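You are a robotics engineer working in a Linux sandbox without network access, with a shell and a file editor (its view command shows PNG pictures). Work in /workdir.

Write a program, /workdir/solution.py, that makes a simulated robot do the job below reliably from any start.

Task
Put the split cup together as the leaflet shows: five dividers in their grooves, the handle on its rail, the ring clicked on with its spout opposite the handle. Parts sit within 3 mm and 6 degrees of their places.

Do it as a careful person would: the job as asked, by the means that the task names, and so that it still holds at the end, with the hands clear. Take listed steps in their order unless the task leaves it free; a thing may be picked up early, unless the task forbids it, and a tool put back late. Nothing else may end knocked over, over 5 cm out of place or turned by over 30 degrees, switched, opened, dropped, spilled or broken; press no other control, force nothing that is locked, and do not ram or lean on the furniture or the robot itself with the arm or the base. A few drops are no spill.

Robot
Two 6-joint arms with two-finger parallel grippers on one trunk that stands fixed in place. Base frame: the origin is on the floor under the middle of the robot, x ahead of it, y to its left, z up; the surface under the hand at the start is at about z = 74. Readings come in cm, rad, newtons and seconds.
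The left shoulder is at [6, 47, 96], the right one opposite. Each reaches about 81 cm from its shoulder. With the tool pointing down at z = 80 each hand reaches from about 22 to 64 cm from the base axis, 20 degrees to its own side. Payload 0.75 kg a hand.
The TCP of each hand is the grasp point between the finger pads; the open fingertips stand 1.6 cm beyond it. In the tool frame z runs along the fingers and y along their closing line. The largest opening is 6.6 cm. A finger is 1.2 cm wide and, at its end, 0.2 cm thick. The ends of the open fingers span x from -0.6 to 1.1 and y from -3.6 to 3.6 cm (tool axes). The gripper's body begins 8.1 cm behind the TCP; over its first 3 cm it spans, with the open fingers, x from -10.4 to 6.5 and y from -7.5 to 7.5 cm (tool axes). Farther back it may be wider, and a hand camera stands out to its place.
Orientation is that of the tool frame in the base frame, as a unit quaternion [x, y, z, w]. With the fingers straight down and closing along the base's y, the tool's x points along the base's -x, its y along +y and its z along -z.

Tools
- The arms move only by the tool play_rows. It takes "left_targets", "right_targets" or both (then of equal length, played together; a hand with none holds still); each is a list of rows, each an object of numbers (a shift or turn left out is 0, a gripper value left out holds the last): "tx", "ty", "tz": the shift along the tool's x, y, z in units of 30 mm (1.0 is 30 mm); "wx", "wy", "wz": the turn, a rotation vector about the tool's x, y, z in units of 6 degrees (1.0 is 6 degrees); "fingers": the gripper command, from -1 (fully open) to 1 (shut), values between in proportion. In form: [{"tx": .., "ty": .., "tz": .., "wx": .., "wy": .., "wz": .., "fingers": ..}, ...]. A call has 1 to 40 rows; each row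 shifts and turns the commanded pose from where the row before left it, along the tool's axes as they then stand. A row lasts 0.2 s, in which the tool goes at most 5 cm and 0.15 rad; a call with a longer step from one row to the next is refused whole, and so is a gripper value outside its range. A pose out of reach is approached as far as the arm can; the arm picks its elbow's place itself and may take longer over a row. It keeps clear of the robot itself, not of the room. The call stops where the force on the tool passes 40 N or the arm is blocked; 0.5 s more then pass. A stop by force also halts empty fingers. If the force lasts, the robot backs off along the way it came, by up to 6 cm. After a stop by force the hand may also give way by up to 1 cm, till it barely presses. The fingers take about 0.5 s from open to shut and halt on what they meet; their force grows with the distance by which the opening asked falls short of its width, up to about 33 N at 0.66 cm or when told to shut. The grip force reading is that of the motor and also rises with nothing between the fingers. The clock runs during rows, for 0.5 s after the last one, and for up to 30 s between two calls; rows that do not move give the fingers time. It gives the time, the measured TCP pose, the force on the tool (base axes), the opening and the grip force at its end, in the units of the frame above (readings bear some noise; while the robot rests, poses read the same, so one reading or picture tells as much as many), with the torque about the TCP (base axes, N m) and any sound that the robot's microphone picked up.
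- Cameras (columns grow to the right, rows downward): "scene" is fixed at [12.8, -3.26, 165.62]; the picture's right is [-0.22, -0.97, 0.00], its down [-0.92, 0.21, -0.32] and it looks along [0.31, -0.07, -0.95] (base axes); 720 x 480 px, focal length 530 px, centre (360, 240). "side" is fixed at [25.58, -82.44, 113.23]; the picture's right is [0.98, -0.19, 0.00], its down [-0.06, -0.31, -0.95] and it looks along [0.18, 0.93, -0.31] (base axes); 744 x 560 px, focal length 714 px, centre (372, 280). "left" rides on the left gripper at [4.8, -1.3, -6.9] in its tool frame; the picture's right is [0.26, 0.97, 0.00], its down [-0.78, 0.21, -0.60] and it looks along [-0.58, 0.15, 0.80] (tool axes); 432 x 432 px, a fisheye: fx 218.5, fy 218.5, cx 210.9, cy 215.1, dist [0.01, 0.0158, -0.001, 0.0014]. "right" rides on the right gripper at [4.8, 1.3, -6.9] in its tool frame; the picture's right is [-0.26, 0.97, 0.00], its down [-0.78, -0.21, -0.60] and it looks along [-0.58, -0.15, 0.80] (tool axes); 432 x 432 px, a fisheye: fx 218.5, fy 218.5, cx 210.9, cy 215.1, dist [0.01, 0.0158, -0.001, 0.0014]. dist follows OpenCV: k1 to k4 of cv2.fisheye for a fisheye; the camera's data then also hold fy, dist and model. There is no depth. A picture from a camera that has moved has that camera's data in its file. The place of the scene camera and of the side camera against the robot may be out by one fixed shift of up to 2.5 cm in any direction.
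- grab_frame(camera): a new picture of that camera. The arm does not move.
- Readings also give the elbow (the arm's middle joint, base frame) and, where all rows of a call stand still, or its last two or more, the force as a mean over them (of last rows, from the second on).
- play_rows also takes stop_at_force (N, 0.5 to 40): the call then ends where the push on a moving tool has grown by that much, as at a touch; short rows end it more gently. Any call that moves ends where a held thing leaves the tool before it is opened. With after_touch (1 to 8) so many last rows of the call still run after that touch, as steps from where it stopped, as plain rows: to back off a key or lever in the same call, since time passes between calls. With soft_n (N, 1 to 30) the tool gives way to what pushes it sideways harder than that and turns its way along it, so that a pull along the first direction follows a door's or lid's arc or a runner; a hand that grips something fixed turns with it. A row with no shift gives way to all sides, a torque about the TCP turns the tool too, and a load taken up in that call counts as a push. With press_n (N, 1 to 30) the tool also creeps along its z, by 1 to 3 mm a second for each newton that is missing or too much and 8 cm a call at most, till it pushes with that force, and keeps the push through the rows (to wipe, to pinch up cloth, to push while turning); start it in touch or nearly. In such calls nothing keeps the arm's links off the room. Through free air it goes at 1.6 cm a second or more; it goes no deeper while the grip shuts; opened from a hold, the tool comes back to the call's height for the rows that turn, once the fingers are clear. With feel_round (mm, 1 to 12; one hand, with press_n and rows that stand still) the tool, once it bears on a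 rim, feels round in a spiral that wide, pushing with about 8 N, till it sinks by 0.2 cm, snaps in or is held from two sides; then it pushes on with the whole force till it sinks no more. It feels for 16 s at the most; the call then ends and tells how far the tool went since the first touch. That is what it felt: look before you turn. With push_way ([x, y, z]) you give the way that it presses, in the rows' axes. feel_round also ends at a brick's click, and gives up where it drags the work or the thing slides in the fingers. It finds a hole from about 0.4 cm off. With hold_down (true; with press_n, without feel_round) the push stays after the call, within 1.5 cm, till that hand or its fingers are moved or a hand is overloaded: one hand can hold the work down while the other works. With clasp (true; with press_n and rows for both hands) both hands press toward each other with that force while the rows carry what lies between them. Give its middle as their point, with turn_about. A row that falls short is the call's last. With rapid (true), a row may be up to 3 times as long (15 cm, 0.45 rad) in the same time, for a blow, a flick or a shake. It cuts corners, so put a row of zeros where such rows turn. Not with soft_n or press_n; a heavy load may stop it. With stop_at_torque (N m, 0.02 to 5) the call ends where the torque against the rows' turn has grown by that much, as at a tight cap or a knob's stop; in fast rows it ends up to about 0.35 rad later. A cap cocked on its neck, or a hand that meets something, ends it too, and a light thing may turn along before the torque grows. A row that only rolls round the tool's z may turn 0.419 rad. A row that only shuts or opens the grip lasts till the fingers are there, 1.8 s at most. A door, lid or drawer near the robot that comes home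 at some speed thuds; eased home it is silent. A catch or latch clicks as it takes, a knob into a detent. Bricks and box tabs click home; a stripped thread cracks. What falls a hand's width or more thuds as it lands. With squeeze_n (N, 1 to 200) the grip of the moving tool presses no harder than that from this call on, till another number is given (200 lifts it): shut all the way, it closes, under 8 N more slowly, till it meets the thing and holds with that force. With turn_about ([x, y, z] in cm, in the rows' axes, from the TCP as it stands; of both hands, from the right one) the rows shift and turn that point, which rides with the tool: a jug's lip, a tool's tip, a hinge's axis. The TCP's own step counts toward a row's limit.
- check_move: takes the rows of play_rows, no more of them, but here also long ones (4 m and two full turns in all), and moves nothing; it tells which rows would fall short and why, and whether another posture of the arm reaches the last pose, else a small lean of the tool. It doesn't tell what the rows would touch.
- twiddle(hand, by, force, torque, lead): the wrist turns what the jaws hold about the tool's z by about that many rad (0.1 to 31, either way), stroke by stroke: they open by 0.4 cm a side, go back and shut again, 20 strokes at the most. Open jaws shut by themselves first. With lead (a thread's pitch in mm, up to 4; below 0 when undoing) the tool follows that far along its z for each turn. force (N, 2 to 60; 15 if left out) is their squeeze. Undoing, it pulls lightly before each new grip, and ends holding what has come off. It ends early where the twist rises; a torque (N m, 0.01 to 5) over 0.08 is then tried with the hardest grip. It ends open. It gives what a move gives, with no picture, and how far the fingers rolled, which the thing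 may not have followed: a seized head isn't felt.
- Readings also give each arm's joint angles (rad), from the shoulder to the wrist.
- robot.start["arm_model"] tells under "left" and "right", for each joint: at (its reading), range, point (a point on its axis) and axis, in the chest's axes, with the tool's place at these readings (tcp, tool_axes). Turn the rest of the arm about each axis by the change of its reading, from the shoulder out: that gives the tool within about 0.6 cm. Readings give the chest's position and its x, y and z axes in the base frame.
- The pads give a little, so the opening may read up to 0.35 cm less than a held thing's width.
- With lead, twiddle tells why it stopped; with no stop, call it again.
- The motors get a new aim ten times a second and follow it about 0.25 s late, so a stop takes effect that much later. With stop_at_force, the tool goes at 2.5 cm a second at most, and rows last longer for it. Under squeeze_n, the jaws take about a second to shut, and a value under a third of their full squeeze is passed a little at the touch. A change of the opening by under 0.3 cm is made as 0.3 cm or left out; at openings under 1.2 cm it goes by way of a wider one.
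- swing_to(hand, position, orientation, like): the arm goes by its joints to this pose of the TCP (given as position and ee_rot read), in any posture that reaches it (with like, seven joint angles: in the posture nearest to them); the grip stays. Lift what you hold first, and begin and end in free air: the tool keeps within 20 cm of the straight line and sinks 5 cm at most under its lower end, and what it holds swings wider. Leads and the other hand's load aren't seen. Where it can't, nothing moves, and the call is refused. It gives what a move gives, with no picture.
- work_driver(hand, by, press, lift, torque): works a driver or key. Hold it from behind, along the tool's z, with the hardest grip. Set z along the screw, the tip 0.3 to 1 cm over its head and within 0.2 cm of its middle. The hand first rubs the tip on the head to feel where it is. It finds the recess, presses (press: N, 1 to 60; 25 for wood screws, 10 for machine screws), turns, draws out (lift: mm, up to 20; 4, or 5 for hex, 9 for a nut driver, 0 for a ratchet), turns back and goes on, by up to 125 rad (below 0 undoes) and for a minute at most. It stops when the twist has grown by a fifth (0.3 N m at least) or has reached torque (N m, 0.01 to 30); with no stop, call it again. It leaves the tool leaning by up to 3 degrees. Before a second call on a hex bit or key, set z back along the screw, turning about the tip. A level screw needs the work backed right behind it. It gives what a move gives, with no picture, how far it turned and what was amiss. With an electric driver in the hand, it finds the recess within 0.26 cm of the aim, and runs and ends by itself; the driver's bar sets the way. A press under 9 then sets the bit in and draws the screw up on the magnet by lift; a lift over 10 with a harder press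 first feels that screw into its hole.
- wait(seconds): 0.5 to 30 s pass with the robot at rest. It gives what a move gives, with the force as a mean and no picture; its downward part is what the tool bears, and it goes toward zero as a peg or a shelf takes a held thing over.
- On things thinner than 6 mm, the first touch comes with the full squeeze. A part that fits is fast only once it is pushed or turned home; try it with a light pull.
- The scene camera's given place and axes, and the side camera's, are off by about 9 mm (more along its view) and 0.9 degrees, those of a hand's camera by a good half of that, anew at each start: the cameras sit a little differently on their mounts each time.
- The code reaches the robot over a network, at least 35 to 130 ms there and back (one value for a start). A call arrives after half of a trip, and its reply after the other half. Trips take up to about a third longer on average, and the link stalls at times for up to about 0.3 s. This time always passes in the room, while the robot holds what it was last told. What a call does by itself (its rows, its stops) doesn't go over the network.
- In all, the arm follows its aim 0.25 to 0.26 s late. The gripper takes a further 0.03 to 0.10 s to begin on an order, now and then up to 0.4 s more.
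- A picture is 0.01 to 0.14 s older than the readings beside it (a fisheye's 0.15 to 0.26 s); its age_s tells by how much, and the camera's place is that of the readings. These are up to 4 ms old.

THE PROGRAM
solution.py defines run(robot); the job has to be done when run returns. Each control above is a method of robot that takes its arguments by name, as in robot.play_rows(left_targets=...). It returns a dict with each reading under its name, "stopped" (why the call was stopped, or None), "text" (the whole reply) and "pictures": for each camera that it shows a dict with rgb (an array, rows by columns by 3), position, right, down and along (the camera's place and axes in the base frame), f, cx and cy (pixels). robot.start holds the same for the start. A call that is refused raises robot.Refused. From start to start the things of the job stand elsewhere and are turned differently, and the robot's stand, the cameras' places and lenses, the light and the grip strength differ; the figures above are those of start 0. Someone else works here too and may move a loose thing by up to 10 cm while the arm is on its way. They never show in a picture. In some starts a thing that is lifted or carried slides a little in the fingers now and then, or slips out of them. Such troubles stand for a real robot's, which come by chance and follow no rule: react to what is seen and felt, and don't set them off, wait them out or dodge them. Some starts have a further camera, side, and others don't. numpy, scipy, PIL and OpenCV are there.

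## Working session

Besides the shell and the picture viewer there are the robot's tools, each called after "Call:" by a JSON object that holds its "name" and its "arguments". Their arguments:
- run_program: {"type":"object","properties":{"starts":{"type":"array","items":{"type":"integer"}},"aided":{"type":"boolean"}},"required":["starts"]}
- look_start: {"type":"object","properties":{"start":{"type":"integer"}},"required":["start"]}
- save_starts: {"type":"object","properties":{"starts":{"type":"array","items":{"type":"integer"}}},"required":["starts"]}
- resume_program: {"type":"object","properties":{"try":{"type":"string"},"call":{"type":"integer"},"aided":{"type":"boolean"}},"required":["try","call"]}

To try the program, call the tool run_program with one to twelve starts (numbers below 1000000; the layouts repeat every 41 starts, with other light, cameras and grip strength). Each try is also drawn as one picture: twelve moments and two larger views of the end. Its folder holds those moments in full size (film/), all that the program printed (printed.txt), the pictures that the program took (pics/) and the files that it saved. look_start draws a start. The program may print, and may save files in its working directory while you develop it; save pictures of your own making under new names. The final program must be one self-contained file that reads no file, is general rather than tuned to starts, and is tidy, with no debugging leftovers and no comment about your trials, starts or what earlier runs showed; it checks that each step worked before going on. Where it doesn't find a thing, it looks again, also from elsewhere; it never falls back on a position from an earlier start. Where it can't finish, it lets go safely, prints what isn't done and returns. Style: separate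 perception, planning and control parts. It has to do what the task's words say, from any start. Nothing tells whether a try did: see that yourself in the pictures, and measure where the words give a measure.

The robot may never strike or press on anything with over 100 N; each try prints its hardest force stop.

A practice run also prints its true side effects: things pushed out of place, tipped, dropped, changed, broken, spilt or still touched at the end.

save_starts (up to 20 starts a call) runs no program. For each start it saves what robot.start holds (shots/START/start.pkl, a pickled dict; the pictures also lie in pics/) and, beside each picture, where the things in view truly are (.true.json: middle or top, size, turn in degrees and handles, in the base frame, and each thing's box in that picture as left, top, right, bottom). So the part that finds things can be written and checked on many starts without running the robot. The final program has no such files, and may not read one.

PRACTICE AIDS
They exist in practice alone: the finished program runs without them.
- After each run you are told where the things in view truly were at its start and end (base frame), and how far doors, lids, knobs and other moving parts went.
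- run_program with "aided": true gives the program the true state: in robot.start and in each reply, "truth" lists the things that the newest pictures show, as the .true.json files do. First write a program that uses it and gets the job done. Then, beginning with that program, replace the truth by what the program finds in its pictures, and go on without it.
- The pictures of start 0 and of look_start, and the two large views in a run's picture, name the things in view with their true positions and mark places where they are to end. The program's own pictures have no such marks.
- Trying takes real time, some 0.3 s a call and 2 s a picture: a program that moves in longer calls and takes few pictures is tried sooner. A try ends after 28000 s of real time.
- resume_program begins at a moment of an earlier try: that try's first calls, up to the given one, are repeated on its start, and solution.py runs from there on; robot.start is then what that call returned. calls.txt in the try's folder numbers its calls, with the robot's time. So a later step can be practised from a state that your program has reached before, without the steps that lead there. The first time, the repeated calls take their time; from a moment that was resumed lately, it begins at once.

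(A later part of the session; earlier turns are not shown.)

```bash
cd /workdir; cat src/35_scene* src/50_control*
```

```text
# ======================================================================================
# The scene and its tracking
# ======================================================================================

ALL_YAWS = np.arange(0, 360, 10) * DEG
STANDING = np.array([1.5, 1.5, 0.03, 0.004, 0.004, 0.2])     # doubt about a thing just found on the table
JUST_LEFT = STANDING * [0.4, 0.4, 1, 1, 1, 0.3]
IN_RACK = np.array([1.0, 1.0, 0.08, 0.035, 0.004, 0.08])


@dataclass(eq=False)
class Thing:
    name: str
    shape: Shape
    marks: list = None
    pose: np.ndarray = None
    seen_close: bool = False    # a hand's camera has found it where it now stands
    seat: np.ndarray = None     # its place in the cup, once it is there
    slot: int = None            # a divider's place in the rack, while it is there
    grasp: object = None        # how it is held, while it is in a hand

    @property
    def is_divider(self):
        return self.shape in DIVIDERS.values()


class Scene:
    """What is known of the things on the table."""

    def __init__(self):
        self.cup = Thing("cup", CUP, CUP_MARKS)
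        self.handle = Thing("handle", HANDLE, HANDLE_MARKS)
        self.ring = Thing("ring", RING, RING_MARKS)
        self.dividers = [Thing(colour + " divider", DIVIDERS[colour], slot=slot) for colour, slot in RACK_SLOTS]
        self.rack = Thing("rack", RACK)
        self.leaflet = Thing("leaflet", LEAFLET, LEAFLET_MARKS)
        self.table = None
        self.rack_slid = 0      # how far the robot has slid the rack along its length
        self.filled = {}        # groove: divider
        self.parts = self.dividers + [self.handle, self.ring]

    @property
    def empty_grooves(self):
        return [groove for groove in GROOVES if groove not in self.filled]

    @property
    def fitted(self):
        return [(part.shape, part.seat) for part in self.parts if part.seat is not None]

    @property
    def racked(self):
        return [(divider.shape.colour, divider.slot) for divider in self.dividers if divider.slot is not None]

    @property
    def free_hands(self):
        return [hand for hand in SIDE if not any(thing.grasp and thing.grasp.hand == hand for thing in [self.cup] + self.parts)]

    def loose_dividers(self, colour):
        """The dividers of a colour that aren't in the cup; one that is in a hand comes first."""
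        dividers = [divider for divider in self.dividers if divider.shape.colour == colour and divider.seat is None]
        return sorted(dividers, key=lambda divider: divider.grasp is None)

    def open_seats(self):
        """The parts that are still to be fitted, with their seats, in the leaflet's order."""
        loose = {colour: self.loose_dividers(colour) for colour in DIVIDERS}
        pairs = [(loose[groove[0]].pop(0), divider_seat(*groove)) for groove in self.empty_grooves]
        return pairs + [(part, seat) for part, seat in ((self.handle, HANDLE_SEAT), (self.ring, RING_SEAT)) if part.seat is None]

    def neighbours(self, thing):
        """What the fingers come close to when they take a thing."""
        return [thing] if thing.slot is None else [self.rack] + self.dividers

    def place_of(self, thing):
        return thing.pose if thing.seat is None else self.cup.pose @ thing.seat

    def standing(self, *without):
        """Shapes and poses of all that isn't in a hand; leaving out the cup leaves out what it holds."""
        things = [thing for thing in [self.cup, self.rack, self.leaflet] + self.parts
                  if thing.pose is not None and not thing.grasp and thing not in without]
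        return [(thing.shape, self.place_of(thing)) for thing in things if thing.seat is None or self.cup in things]

    def is_vacant(self, spots, thing):
        """Which spots lie before the leaflet and under no other thing."""
        vacant = np.ones(spots.shape[:-1], bool)
        for shape, pose in self.standing(thing):
            local = apply(inverse(pose), spots + 0.9 * Z)
            vacant &= local[..., 1] < LEAFLET.low[1] + 3 if shape is LEAFLET else ~shape.hull.holds(local)
        return vacant


def slot_pose(rack_pose, slot):
    return rack_pose @ shift(0, RACK_PITCH * slot, RACK_FLOOR)


class Eyes:
    """Keeps the scene and the arms' errors up to date from pictures."""

    def __init__(self, robot, scene, estimator):
        self.robot, self.scene, self.estimator = robot, scene, estimator
        self.gains = {}

    def _grab(self, camera):
        return self.robot.grab_frame(camera=camera)["pictures"][camera]

    def overview(self, camera="scene"):
        data = self._grab(camera)
        axes = Rotation.from_matrix(np.array([data["right"], data["down"], data["along"]]).T).as_matrix()
        pose = frame(axes, data["position"])
        return Picture(data, pose, Picture(data, pose).table_gains())

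    def camera_pose(self, arm):
        return arm.pose @ self.estimator.mounts[arm.hand]

    def picture(self, arm):
        arm.rest()
        data, pose = self._grab(arm.hand), self.camera_pose(arm)
        self.estimator.moved_to(arm.hand, arm.joints)
        if arm.hand not in self.gains:
            self.gains[arm.hand] = Picture(data, pose).table_gains()
        return Picture(data, pose, self.gains[arm.hand])

    def calibrate(self, arm):
        """Finds the hand camera's place from the open fingers; tells whether they showed clearly."""
        found = fit(self.picture(arm), make_fingers(MAX_GAP), inverse(nominal_mount(arm.hand)),
                    [0.5, 0.5, 0.5, 0.01, 0.01, 0.01], reach=28)
        note('mount', arm.hand, found)  #D
        if found.support > 0.88:
            self.estimator.mounts[arm.hand] = inverse(found.pose)
        return found.support > 0.88

    def _set_up(self, picture, arm, thing):
        """Tells the picture where it was taken and what may hide the thing in it."""
        picture.pose, tool = self.camera_pose(arm), inverse(self.estimator.mounts[arm.hand])
        picture.blockers = [(shape, inverse(picture.pose) @ pose) for shape, pose in self.scene.standing(thing)]
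        picture.blockers.append((make_fingers(round(min(arm.gap, MAX_GAP), 1)), tool))
        if arm.load and arm.load is not thing:
            picture.blockers.append((arm.load.shape, tool @ arm.grip))

    def _fit(self, picture, thing, guess, slack, reach, prior=None):
        cues = None
        if thing is self.scene.cup:
            cues = functools.partial(cup_cues, empty_grooves=self.scene.empty_grooves, parts=self.scene.fitted)
        return fit(picture, thing.shape, guess, slack, reach, cues, prior)

    # ---- from the fixed cameras ----

    def spot_furniture(self, picture):
        self.scene.table = table_outline(picture)
        score, pose = candidates(picture, LEAFLET_MARKS, (70, -4), 30, np.arange(-130, -49, 2) * DEG)[0]
        self.scene.leaflet.pose = pose if score > 0.75 else None

    def spot(self, picture, thing):
        """Looks for a thing all over the table; tells whether it is there."""
        if thing is self.scene.rack:
            return self._find_rack(picture, (42, 10), 32, np.arange(-180, 0, 4) * DEG)
        best = self._search(picture, thing, (42, -6), 40, [0.5, 0.5, 0.3, 0.01, 0.01, 0.2], 4)
        pose = picture.pose @ best.pose
        note('spot', thing.name, best, pose)  #D
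        if best.support < 0.5:
            return False
        if not thing.seen_close or norm((pose - thing.pose)[:2, 3]) > 4:
            self._settle_on(thing, pose)
            thing.seen_close = False
        return True

    # ---- searching ----

    def _settle_on(self, thing, pose):
        self.estimator.put(thing, upright(*pose[:2, 3], TABLE, yaw_of(pose)), STANDING)

    def _find_rack(self, picture, centre, radius, yaws):
        score, pose = candidates(picture, rack_marks(self.scene.racked), centre, radius, yaws)[0]
        note('rack', round(score, 2), pose)  #D
        if score > 0.45:
            self.place_rack(pose)
        return score > 0.45

    def place_rack(self, pose):
        self.scene.rack.pose = pose
        for divider in self.scene.dividers:
            if divider.slot is not None:
                self.estimator.put(divider, slot_pose(pose, divider.slot), IN_RACK)
                divider.seen_close = False

    def _search(self, picture, thing, centre, radius, slack, reach):
        """The best fit of a thing that stands on the table somewhere round a spot."""
        allowed = functools.partial(self.scene.is_vacant, thing=thing)
        if thing is not self.scene.cup:
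            guesses = candidates(picture, thing.marks, centre, radius, ALL_YAWS, 5, allowed)
            return max((self._fit(picture, thing, inverse(picture.pose) @ pose, slack, reach) for _, pose in guesses),
                       key=Fit.merit)
        yaws = np.array([0.0 if thing.pose is None else yaw_of(thing.pose)])
        rim = max((fit(picture, CUP, inverse(picture.pose) @ pose, slack[:5] + [0.001], reach, rim_cues)
                   for _, pose in candidates(picture, thing.marks, centre, radius, yaws, 3, allowed)), key=Fit.merit)
        rim.pose = self._turned(picture, rim.pose, np.inf if thing.pose is None else 25 * DEG)
        return self._fit(picture, thing, rim.pose, slack[:5] + [0.02], 3)

    def _turned(self, picture, pose, doubt):
        """The cup's pose with the turn that the picture speaks for most."""
        votes = cup_yaw_votes(picture, pose, self.scene.empty_grooves, self.scene.fitted)
        return pose @ turn(Z, CUP_YAWS[np.argmax(votes - 0.3 * (wrap(CUP_YAWS) / doubt) ** 2)])

    # ---- from a hand's camera ----

    def locate(self, arm, picture, thing, search=True):
        """Measures a thing that stands on the table or in the rack; tells whether the picture shows it."""
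        self._set_up(picture, arm, thing)
        found = self._track(arm, picture, thing) if thing.seen_close else None
        if found is None or (search and found.support < 0.8):
            found = self._rediscover(arm, picture, thing, found)
        note('locate', thing.name, found, picture=picture, thing=thing, eyes=self)  #D
        if not found.is_sound():
            return False
        self.estimator.observe(arm.hand, arm.joints, thing, found)
        thing.seen_close = True
        return True

    def _track(self, arm, picture, thing):
        expected = inverse(picture.pose) @ thing.pose
        doubt = self.estimator.doubt(arm.hand, arm.joints, thing) + [0.08, 0.08, 0.05, 0.005, 0.005, 0.01]
        pixels = picture.focal[0] * norm(doubt[:2]) / norm(apply(expected, thing.shape.pivot))
        reach = float(np.clip(2.5 * pixels, 6, 14))
        if thing is self.scene.cup:
            rim = fit(picture, CUP, expected, np.r_[doubt[:5], 0.001], reach, rim_cues)
            if rim.is_sound():
                return self._fit(picture, thing, self._turned(picture, rim.pose, doubt[5] + 2 * DEG), doubt, 4)
        return self._fit(picture, thing, expected, doubt, reach)

    def _rediscover(self, arm, picture, thing, tracked):
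        """Searches round a thing's last place; keeps the tracked fit unless the search finds a better one."""
        slack = [1, 1, 1, 0.06, 0.06, 0.15]
        if thing.slot is None:
            found = self._search(picture, thing, thing.pose[:2, 3], 13, slack, 12)
        else:
            rack = self.scene.rack.pose
            yaws = yaw_of(rack) + np.arange(-42, 43, 3) * DEG
            score, rack = candidates(picture, rack_marks(self.scene.racked), rack[:2, 3], 13, yaws)[0]
            if tracked is None or not tracked.is_sound():
                self._find_rack(picture, rack[:2, 3], 1, np.array([yaw_of(rack)]))
                self._set_up(picture, arm, thing)
            found = self._fit(picture, thing, inverse(picture.pose) @ slot_pose(rack, thing.slot), slack, 12)
        if tracked is not None and tracked.is_sound():
            same = norm(apply(found.pose, thing.shape.pivot) - apply(tracked.pose, thing.shape.pivot)) < 0.4
            if found.merit() < tracked.merit() + 0.05 or (same and thing is self.scene.cup):
                return tracked
        if found.is_sound() and thing.slot is None:
            self._settle_on(thing, picture.pose @ found.pose)
        return found

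    def cup_votes(self, arm, picture):
        """The evidence for each turn of the cup in the base frame, by degrees."""
        self._set_up(picture, arm, self.scene.cup)
        pose = inverse(picture.pose) @ self.scene.cup.pose
        votes = cup_yaw_votes(picture, pose, self.scene.empty_grooves, self.scene.fitted)
        return np.roll(votes, round(yaw_of(self.scene.cup.pose) / DEG))

    def measure_grip(self, arm, picture):
        """Measures how the held thing sits in the fingers; tells whether the picture shows it."""
        thing, mount = arm.load, self.estimator.mounts[arm.hand]
        self._set_up(picture, arm, thing)
        across = np.abs(arm.grip[1, :3])
        slack, expected = np.r_[0.5 - 0.4 * across, 0.03 + 0.12 * across], inverse(mount) @ arm.grip
        found = self._fit(picture, thing, expected, slack * [0.25, 0.25, 0.25, 0.15, 0.15, 0.15], 8)
        if found.support < 0.9:
            slides = [about((0, 0, 0.8), turn(Y, angle * DEG) @ shift(z=drop))
                      for angle in (-24, -12, 0, 12, 24) for drop in (0, 0.7, 1.4)] if found.support < 0.75 else [np.eye(4)]
            best = max((self._fit(picture, thing, inverse(mount) @ slide @ arm.grip, slack, 12) for slide in slides), key=Fit.merit)
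            found = best if best.merit() > found.merit() + 0.1 else found
        note('grip', thing.name, found, mount @ found.pose, picture=picture, thing=thing, eyes=self)  #D
        if found.is_sound():
            arm.grip = mount @ found.pose
            thing.grasp = replace(thing.grasp, pose=inverse(arm.grip), cost=0.0)
        thing.pose = arm.pose @ arm.grip
        return found.is_sound()


# ======================================================================================
# Control
# ======================================================================================

FRICTION = np.array([0.005, 0.014, 0.007, 0.002, 0.003, 0.007])    # how far each joint trails its command
EMPTY_GAP = 0.06        # shut fingers that read less hold nothing


class Trouble(Exception):
    """A step didn't work out."""


class Lost(Trouble):
    """A thing isn't where it was thought to be."""

    def __init__(self, thing, how="isn't where it was"):
        super().__init__("the %s %s" % (thing.name, how))
        self.thing = thing


def pace(start, end, speed):
    """How many rows a move takes at this many cm a row."""
    twist = to_twist(inverse(start) @ end)
    return max(norm(twist[:3]) / speed, norm(twist[3:]) / min(0.14, 0.05 * speed))


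class Arm:
    """Moves one arm through true poses, making up for its reading errors and its friction."""

    def __init__(self, robot, hand, estimator):
        self.robot, self.hand, self.estimator = robot, hand, estimator
        self._read(robot.start)
        self.command = tool_pose(hand, self.joints)
        self.goal = self.joints         # the readings last aimed at
        self.ways = np.zeros(6)         # the direction in which each joint last turned
        self.opening = None             # the gap last asked for
        self.load, self.grip = None, np.eye(4)      # the thing held, and its pose in the tool's frame

    def _read(self, reply):
        self.joints = np.delete(reply[self.hand + "_joint angles"], 2)
        self.gap = reply[self.hand + "_finger_gap"]
        self.force = np.array(reply[self.hand + "_ft_force"])

    @property
    def pose(self):
        return self.estimator.true_pose(self.hand, self.joints)

    @property
    def aim(self):
        return self.estimator.true_pose(self.hand, self.goal)

    def _play(self, rows, **options):
        """Plays rows; gives what was heard."""
        sounds = ""
        for first in range(0, len(rows), 40):
            reply = self.robot.play_rows(**{self.hand + "_targets": rows[first:first + 40]}, **options)
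            self._read(reply)
            sounds += str(reply.get("heard", ""))
            heard(reply, self)  #D
            if reply["stopped"]:
                self.command, self.goal, self.opening = tool_pose(self.hand, self.joints), self.joints, None
            self._check_load()
            if reply["stopped"]:
                raise Trouble("the %s arm was stopped: %s" % (self.hand, reply["stopped"]))
        return sounds

    def _check_load(self):
        if self.load and self.gap < EMPTY_GAP:
            raise Lost(self.unload(), "slipped out of the fingers")

    def unload(self):
        thing, self.load = self.load, None
        thing.grasp = None
        self.estimator.put(thing, self.pose @ self.grip, JUST_LEFT)
        return thing

    def _command(self, joint_commands):
        rows = []
        for joints in joint_commands:
            start, end = self.command, tool_pose(self.hand, joints)
            count = max(1, int(np.ceil(pace(start, end, 4.5))))
            for step in range(1, count + 1):
                pose = between(start, end, step / count)
                twist = to_twist(inverse(self.command) @ pose) / np.repeat([3.0, 6 * DEG], 3)
                rows.append(dict(zip(("tx", "ty", "tz", "wx", "wy", "wz"), twist.tolist())))
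                self.command = pose
        self._play(rows + [{"tz": 0.0}])

    def follow(self, path):
        """Goes through these joint readings, one to a row."""
        commands = []
        for joints in path:
            change = joints - self.goal
            self.ways = np.where(np.abs(change) > 0.0004, np.sign(change), self.ways)
            self.goal = joints
            commands.append(joints + self.ways * FRICTION)
        self._command(commands)

    def glide(self, poses, speed, eased=False):
        """Goes through these poses on straight lines, at this many cm a row."""
        poses = [self.aim] + list(poses)
        marks = np.cumsum([0] + [pace(a, b, speed) + 1e-6 for a, b in zip(poses, poses[1:])])
        shares = np.linspace(0, 1, int(marks[-1] * (1.3 if eased else 1)) + 3)[1:]
        if eased:
            shares = shares - 0.6 * np.sin(2 * np.pi * shares) / (2 * np.pi)
        places = np.interp(shares * marks[-1], marks, np.arange(len(poses))).clip(0, len(poses) - 1 - 1e-9)
        self.follow([self.estimator.readings_for(self.hand, between(poses[int(at)], poses[int(at) + 1], at % 1))
                     for at in places])

    @property
    def lag(self):
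        """How far the tool stays above its goal, as when something is in its way."""
        return (self.pose - self.aim)[2, 3]

    def lift(self, height, speed=1.0):
        self.glide([shift(z=height) @ self.aim], speed, eased=True)

    def press(self, force, seconds):
        """Pushes straight down; gives what was heard."""
        way = (self.pose[:3, :3].T @ -Z).tolist()
        sounds = self._play([{"tz": 0.0}] * round(seconds / 0.2), press_n=force, push_way=way)
        self.command, self.goal = tool_pose(self.hand, self.joints + self.ways * FRICTION), self.joints
        return sounds

    def take_stock(self, trust=1.0):
        """After a move through free air: the command has drifted by as much as the arm has missed its goal."""
        self.command = tool_pose(self.hand, self.goal + self.ways * FRICTION + trust * (self.joints - self.goal))

    def settle(self, pose, onward=-Z, tolerance=0.08):
        """Comes to rest on a nearby pose, with the joints' play taken up for a move in the onward direction."""
        self.goal = self.estimator.readings_for(self.hand, pose)
        ahead = self.estimator.readings_for(self.hand, shift(*onward) @ pose) - self.goal
        self.ways = np.where(ahead < -0.0004, -1.0, 1.0)
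        end, back = self.goal + self.ways * FRICTION, self.ways * (2 * FRICTION + 0.009)
        for trust in (1.0, 0.8, 0.6, 0.6):
            self._command([end - share * back for share in (1, 1, 0.5, 0.2, 0.07, 0)])
            self.take_stock(trust)
            if norm((self.pose - pose)[:3, 3] * [1, 1, 0.5]) < tolerance:
                break

    def descend(self, poses, speed):
        """Goes down through these poses, and on by as much as friction has held it back; tells whether it got there."""
        self.glide(poses, speed)
        for _ in range(2):
            if self.lag > 0.4:
                note('held back', self.lag, self.force)  #D
                self.take_stock(min(1, 1 / self.lag))
                self.glide(poses[-1:], speed)
        return self.lag < 0.7

    def open_to(self, gap):
        if gap != self.opening:
            self.opening = gap
            self._play([{"fingers": 1 - 2 * gap / MAX_GAP}] * 2)

    def rest(self):
        self._read(self.robot.wait(seconds=0.5))
        self._check_load()
```

```bash
cd /workdir; cat dev/fake.py dev/h_log.py dev/ed.py dev/build.py
```

```text
"""kinematic dry run of the task logic on all layouts"""
import sys,json,pickle,time,glob,collections
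import numpy as np, sol
from sol import *
def layout(s):
    st=pickle.load(open(f'/workdir/shots/{s}/start.pkl','rb')); T={}
    for f in glob.glob(f'/workdir/shots/{s}/pics/*.true.json'):
        d=json.load(open(f)); d=d if isinstance(d,list) else d['things']
        for t in d: T[t['name']]=t
    P=lambda n,dx=0:upright(*T[n]['centre'][:2],TABLE,T[n]['yaw']*DEG)@shift(dx)
    return st,dict(cup=P('split cup',-.65),ring=P('spout ring',.95),handle=P('cup handle'),rack=P('divider rack'),leaflet=P('split cup leaflet') if 'split cup leaflet' in T else None)
def dry(s,seed=0,verbose=False):
    st,W=layout(s); rng=np.random.default_rng(seed*100+s); log=[]
    if seed:
        for _ in range(50):
            k=rng.choice(['cup','cup','ring','handle','rack']); a=rng.uniform(0,7); p=shift(*rng.uniform(4,10)*np.array([np.cos(a),np.sin(a)]))@W[k]
            S=dict(cup=CUP,ring=RING,handle=HANDLE,rack=RACK,leaflet=LEAFLET)
            pts=apply(p,np.vstack([S[k].corners,S[k].points]))*[1,1,0]+[0,0,74.9]
            if clearance(pts,[(S[o],W[o]) for o in W if o!=k and W[o] is not None]).min()>1.5 and pts[:,0].min()>W0(st)+1: W[k]=p; log.append('moved '+k); break
    class R:
        start=st
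        def grab_frame(s,camera): return st
    def note(*a,**k):
        if verbose: print(*[x if not isinstance(x,np.ndarray) else x.round(1).tolist() if x.ndim<2 else x[:3,3].round(1).tolist()+[round(yaw_of(x)/DEG)] for y in a for x in (y if isinstance(y,tuple) else [y])])
        if a[0]=='TROUBLE': log.append(str(a[1]))
    sol.note=note; sol.print=lambda *a:None
    job=Job(R()); sc=job.scene; est=job.estimator; e=job.eyes
    def play(arm,rows,**o):
        arm.joints=arm.goal
        if 'fingers' in rows[0]: arm.gap=max(arm.opening,job.width)
        return 'snap'
    Arm._play=play; Arm.rest=lambda a:None; job.width=0
    take0=job.grip
    def take(t,g):
        job.width=g.width; a=take0(t,g); log.append(t.name[0]+g.hand[0].upper()+('' if g.for_fitting else '*')+'%.1f'%g.cost); job.width=0; return a
    job.grip=take
    pr=e.place_rack
    def place_rack(p): log.append('S%.0f'%(inverse(W['rack'])@p)[1,3]); W['rack']=p; pr(p)
    e.place_rack=place_rack
    sd0=job.set_down
    def sd(arm,place):
        t=arm.load; sd0(arm,place); W[t.name]=place@upright(*rng.normal(0,.4,2),0,rng.normal(0,.03))
    job.set_down=sd
    e.calibrate=lambda a:True; e.picture=lambda a:None
    def furn(p): sc.table=table_outline(p); sc.leaflet.pose=W['leaflet']
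    e.spot_furniture=furn; off=rng.normal(0,1.2,2)
    def setp(t,p):
        if t is sc.rack:
            t.pose=p
            for d in sc.dividers:
                if d.slot is not None: d.pose=slot_pose(p,d.slot)
        else: t.pose=p
    def spot(p,t): setp(t,shift(*off)@W[t.name]); return True
    def locate(a,p,t,search=True):
        t.seen_close=True; t=sc.rack if t.is_divider else t; setp(t,W[t.name]); return True
    def grip(a,p): a.load.pose=a.pose@a.grip; a.load.grasp=replace(a.load.grasp,cost=0.); return True
    e.spot=spot; e.locate=locate; e.measure_grip=grip
    e.cup_votes=lambda a,p:5*np.exp(-(wrap(CUP_YAWS-yaw_of(W['cup']))/.05)**2)
    try: job.assemble(); ok=True
    except Trouble as t: ok=False
    return ok,log,W
def W0(st): return 18
if __name__=='__main__':
    starts=eval(sys.argv[1]); seeds=eval(sys.argv[2]); v=len(sys.argv)>3 and sys.argv[3]=='v'; bad=0
    for seed in seeds:
        for s in starts:
            t=time.time(); ok,log,W=dry(s,seed,v); bad+=not ok
            if not ok or len(sys.argv)>3 or any(len(l)>12 for l in log): print(s,seed,ok,' '.join(l for i,l in enumerate(log) if i==0 or l!=log[i-1])[:330],W['cup'][:2,3].round().tolist(),round(yaw_of(W['cup'])/DEG),'%.0fs'%(time.time()-t),flush=True)
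    print('bad',bad)
import pickle,traceback,os,time
LOG=open('log.txt','w'); STATE=dict(n=0,calls=0,t=0,truth={}); REC=[]; MOVES=[]; CASES=[]
def _fmt(a):
    if isinstance(a,Fit): return f'[sup {a.support:.2f} n {a.count}]'
    if isinstance(a,np.ndarray) and a.shape==(4,4): return '(%.2f %.2f %.2f yaw %.1f lean %.1f)'%(*a[:3,3],yaw_of(a)/DEG,lean_of(a)/DEG)
    if isinstance(a,np.ndarray) and a.shape==(6,): return '<%.2f %.2f %.2f | %.1f %.1f %.1f>'%(*a[:3],*a[3:]/DEG)
    if isinstance(a,np.ndarray): return str(a.round(2).tolist())
    if isinstance(a,(float,np.floating)): return f'{a:.2f}'
    if isinstance(a,(tuple,list)): return ' '.join(map(_fmt,a))
    return str(a)
def note(*a,picture=None,thing=None,eyes=None):
    tag=''
    if picture is not None:
        f=[x for x in a if isinstance(x,Fit)][0]; STATE['n']+=1; tag=f" #{STATE['n']}"; k=2
        cues=cup_cues(picture,f.pose,2.,eyes.scene.empty_grooves,eyes.scene.fitted) if thing is eyes.scene.cup else outline_cues(picture,thing.shape,f.pose,2.)
        im=cv2.resize(np.clip(picture.rgb,0,255).astype(np.uint8),None,fx=k,fy=k,interpolation=cv2.INTER_CUBIC)
        for c in cues:
            hit=((c.scores>.2)&(abs(c.offsets)<1.2)).any(1)
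            for (x,y),h in zip(c.lines.pixels,hit): cv2.circle(im,(int(((x+.5)*k-.5)*8),int(((y+.5)*k-.5)*8)),7,(0,255,0) if h else (255,0,255),-1,cv2.LINE_AA,3)
        names={id(CUP):'CUP',id(HANDLE):'HANDLE',id(RING):'RING',id(RACK):'RACK',id(LEAFLET):'LEAFLET',**{id(v):k for k,v in DIVIDERS.items()}}
        key=lambda s:names.get(id(s)) or round(2*abs(s.corners[0,1]),1)
        CASES.append(dict(n=STATE['n'],kind=a[0],rec=max(i for i,r in enumerate(REC) if r[0]=='grab_frame'),gains=dict(eyes.gains),pose=picture.pose,blockers=[(key(s),p) for s,p in picture.blockers],shape=key(thing.shape),fit=f.pose,support=f.support,empty=eyes.scene.empty_grooves,fitted=[(key(s),p) for s,p in eyes.scene.fitted]))
        cv2.imwrite(f"v{STATE['n']:03d}.jpg",im[...,::-1],[1,88])
    LOG.write(f"c{STATE['calls']} "+_fmt(a)+tag+'\n'); LOG.flush()
def heard(r,arm):
    MOVES.append((STATE['calls'],arm.hand,arm.goal,arm.ways,joints_for(arm.hand,arm.command),arm.joints,arm.gap,arm.load and arm.load.name))
    keys=[k for k in r if 'sound' in k or 'hear' in k or 'micro' in k]
    if keys or r['stopped']: note('REPLY',r['stopped'],{k:r[k] for k in keys},arm.gap)
    elif any(w in r['text'] for w in ('click','thud','sound')): note('TEXT',r['text'][-300:])
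class Recorder:
    def __init__(s,robot): s.robot=robot; s.start=robot.start; s.Refused=robot.Refused
    def __getattr__(s,name):
        def call(**kw):
            STATE['calls']+=1; r=getattr(s.robot,name)(**kw); STATE['t']=r.get('t',STATE['t'])
            REC.append((name,dict({k:v for k,v in r.items() if k!='pictures' or name=='grab_frame'},kw=kw)))
            if name=='grab_frame' and r.get('truth'):
                for t in r['truth']:
                    key=t['name']; v=(*t['centre'],t['yaw'],t['tilt'],*t['foot_top_z']); old=STATE['truth'].setdefault(key,[])
                    if v not in old and 'leaflet' not in key:
                        if old and 'divider' not in key or old and STATE['calls']>9: note('   TRUTH',key,str(v))
                        old.append(v)
            return r
        return call
_run=run
def run(robot):
    t=time.process_time()
    try: _run(Recorder(robot))
    except Exception: print(traceback.format_exc()[-900:])
    print('calls',STATE['calls'],'t',STATE['t'],'cpu',round(time.process_time()-t))
    pickle.dump(({k:v for k,v in robot.start.items()},REC,CASES),open('rec.pkl','wb')); pickle.dump(MOVES,open('moves.pkl','wb'))
import glob
def sub(f,a,b,n=1):
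    f=glob.glob('/workdir/src/'+f+'*')[0] if not f.startswith('/') else f
    s=open(f).read(); assert a in s,(f,a); open(f,'w').write(s.replace(a,b,n))
def cut(f,a,b,new):
    """replace from a up to (not including) b"""
    f=glob.glob('/workdir/src/'+f+'*')[0]; s=open(f).read(); i=s.index(a); j=s.index(b,i+1) if b else len(s); open(f,'w').write(s[:i]+new+s[j:])
import glob,sys,re
def source(debug=True):
    s=''.join(open(f).read() for f in sorted(glob.glob('/workdir/src/*.py')))
    if not debug: s=''.join(l for l in s.splitlines(True) if not l.rstrip().endswith('#D'))
    return s.rstrip()+'\n'
if __name__=='__main__':
    open('/workdir/dev/sol.py','w').write(source()+'\ndef note(*a,**k): pass\ndef heard(*a): pass\n')
    if len(sys.argv)>1:
        if sys.argv[1]=='final': open('/workdir/solution.py','w').write(source(False))
        else: open('/workdir/solution.py','w').write(source()+'\n\n'+''.join(open('/workdir/dev/'+f).read() for f in sys.argv[1:]))
```

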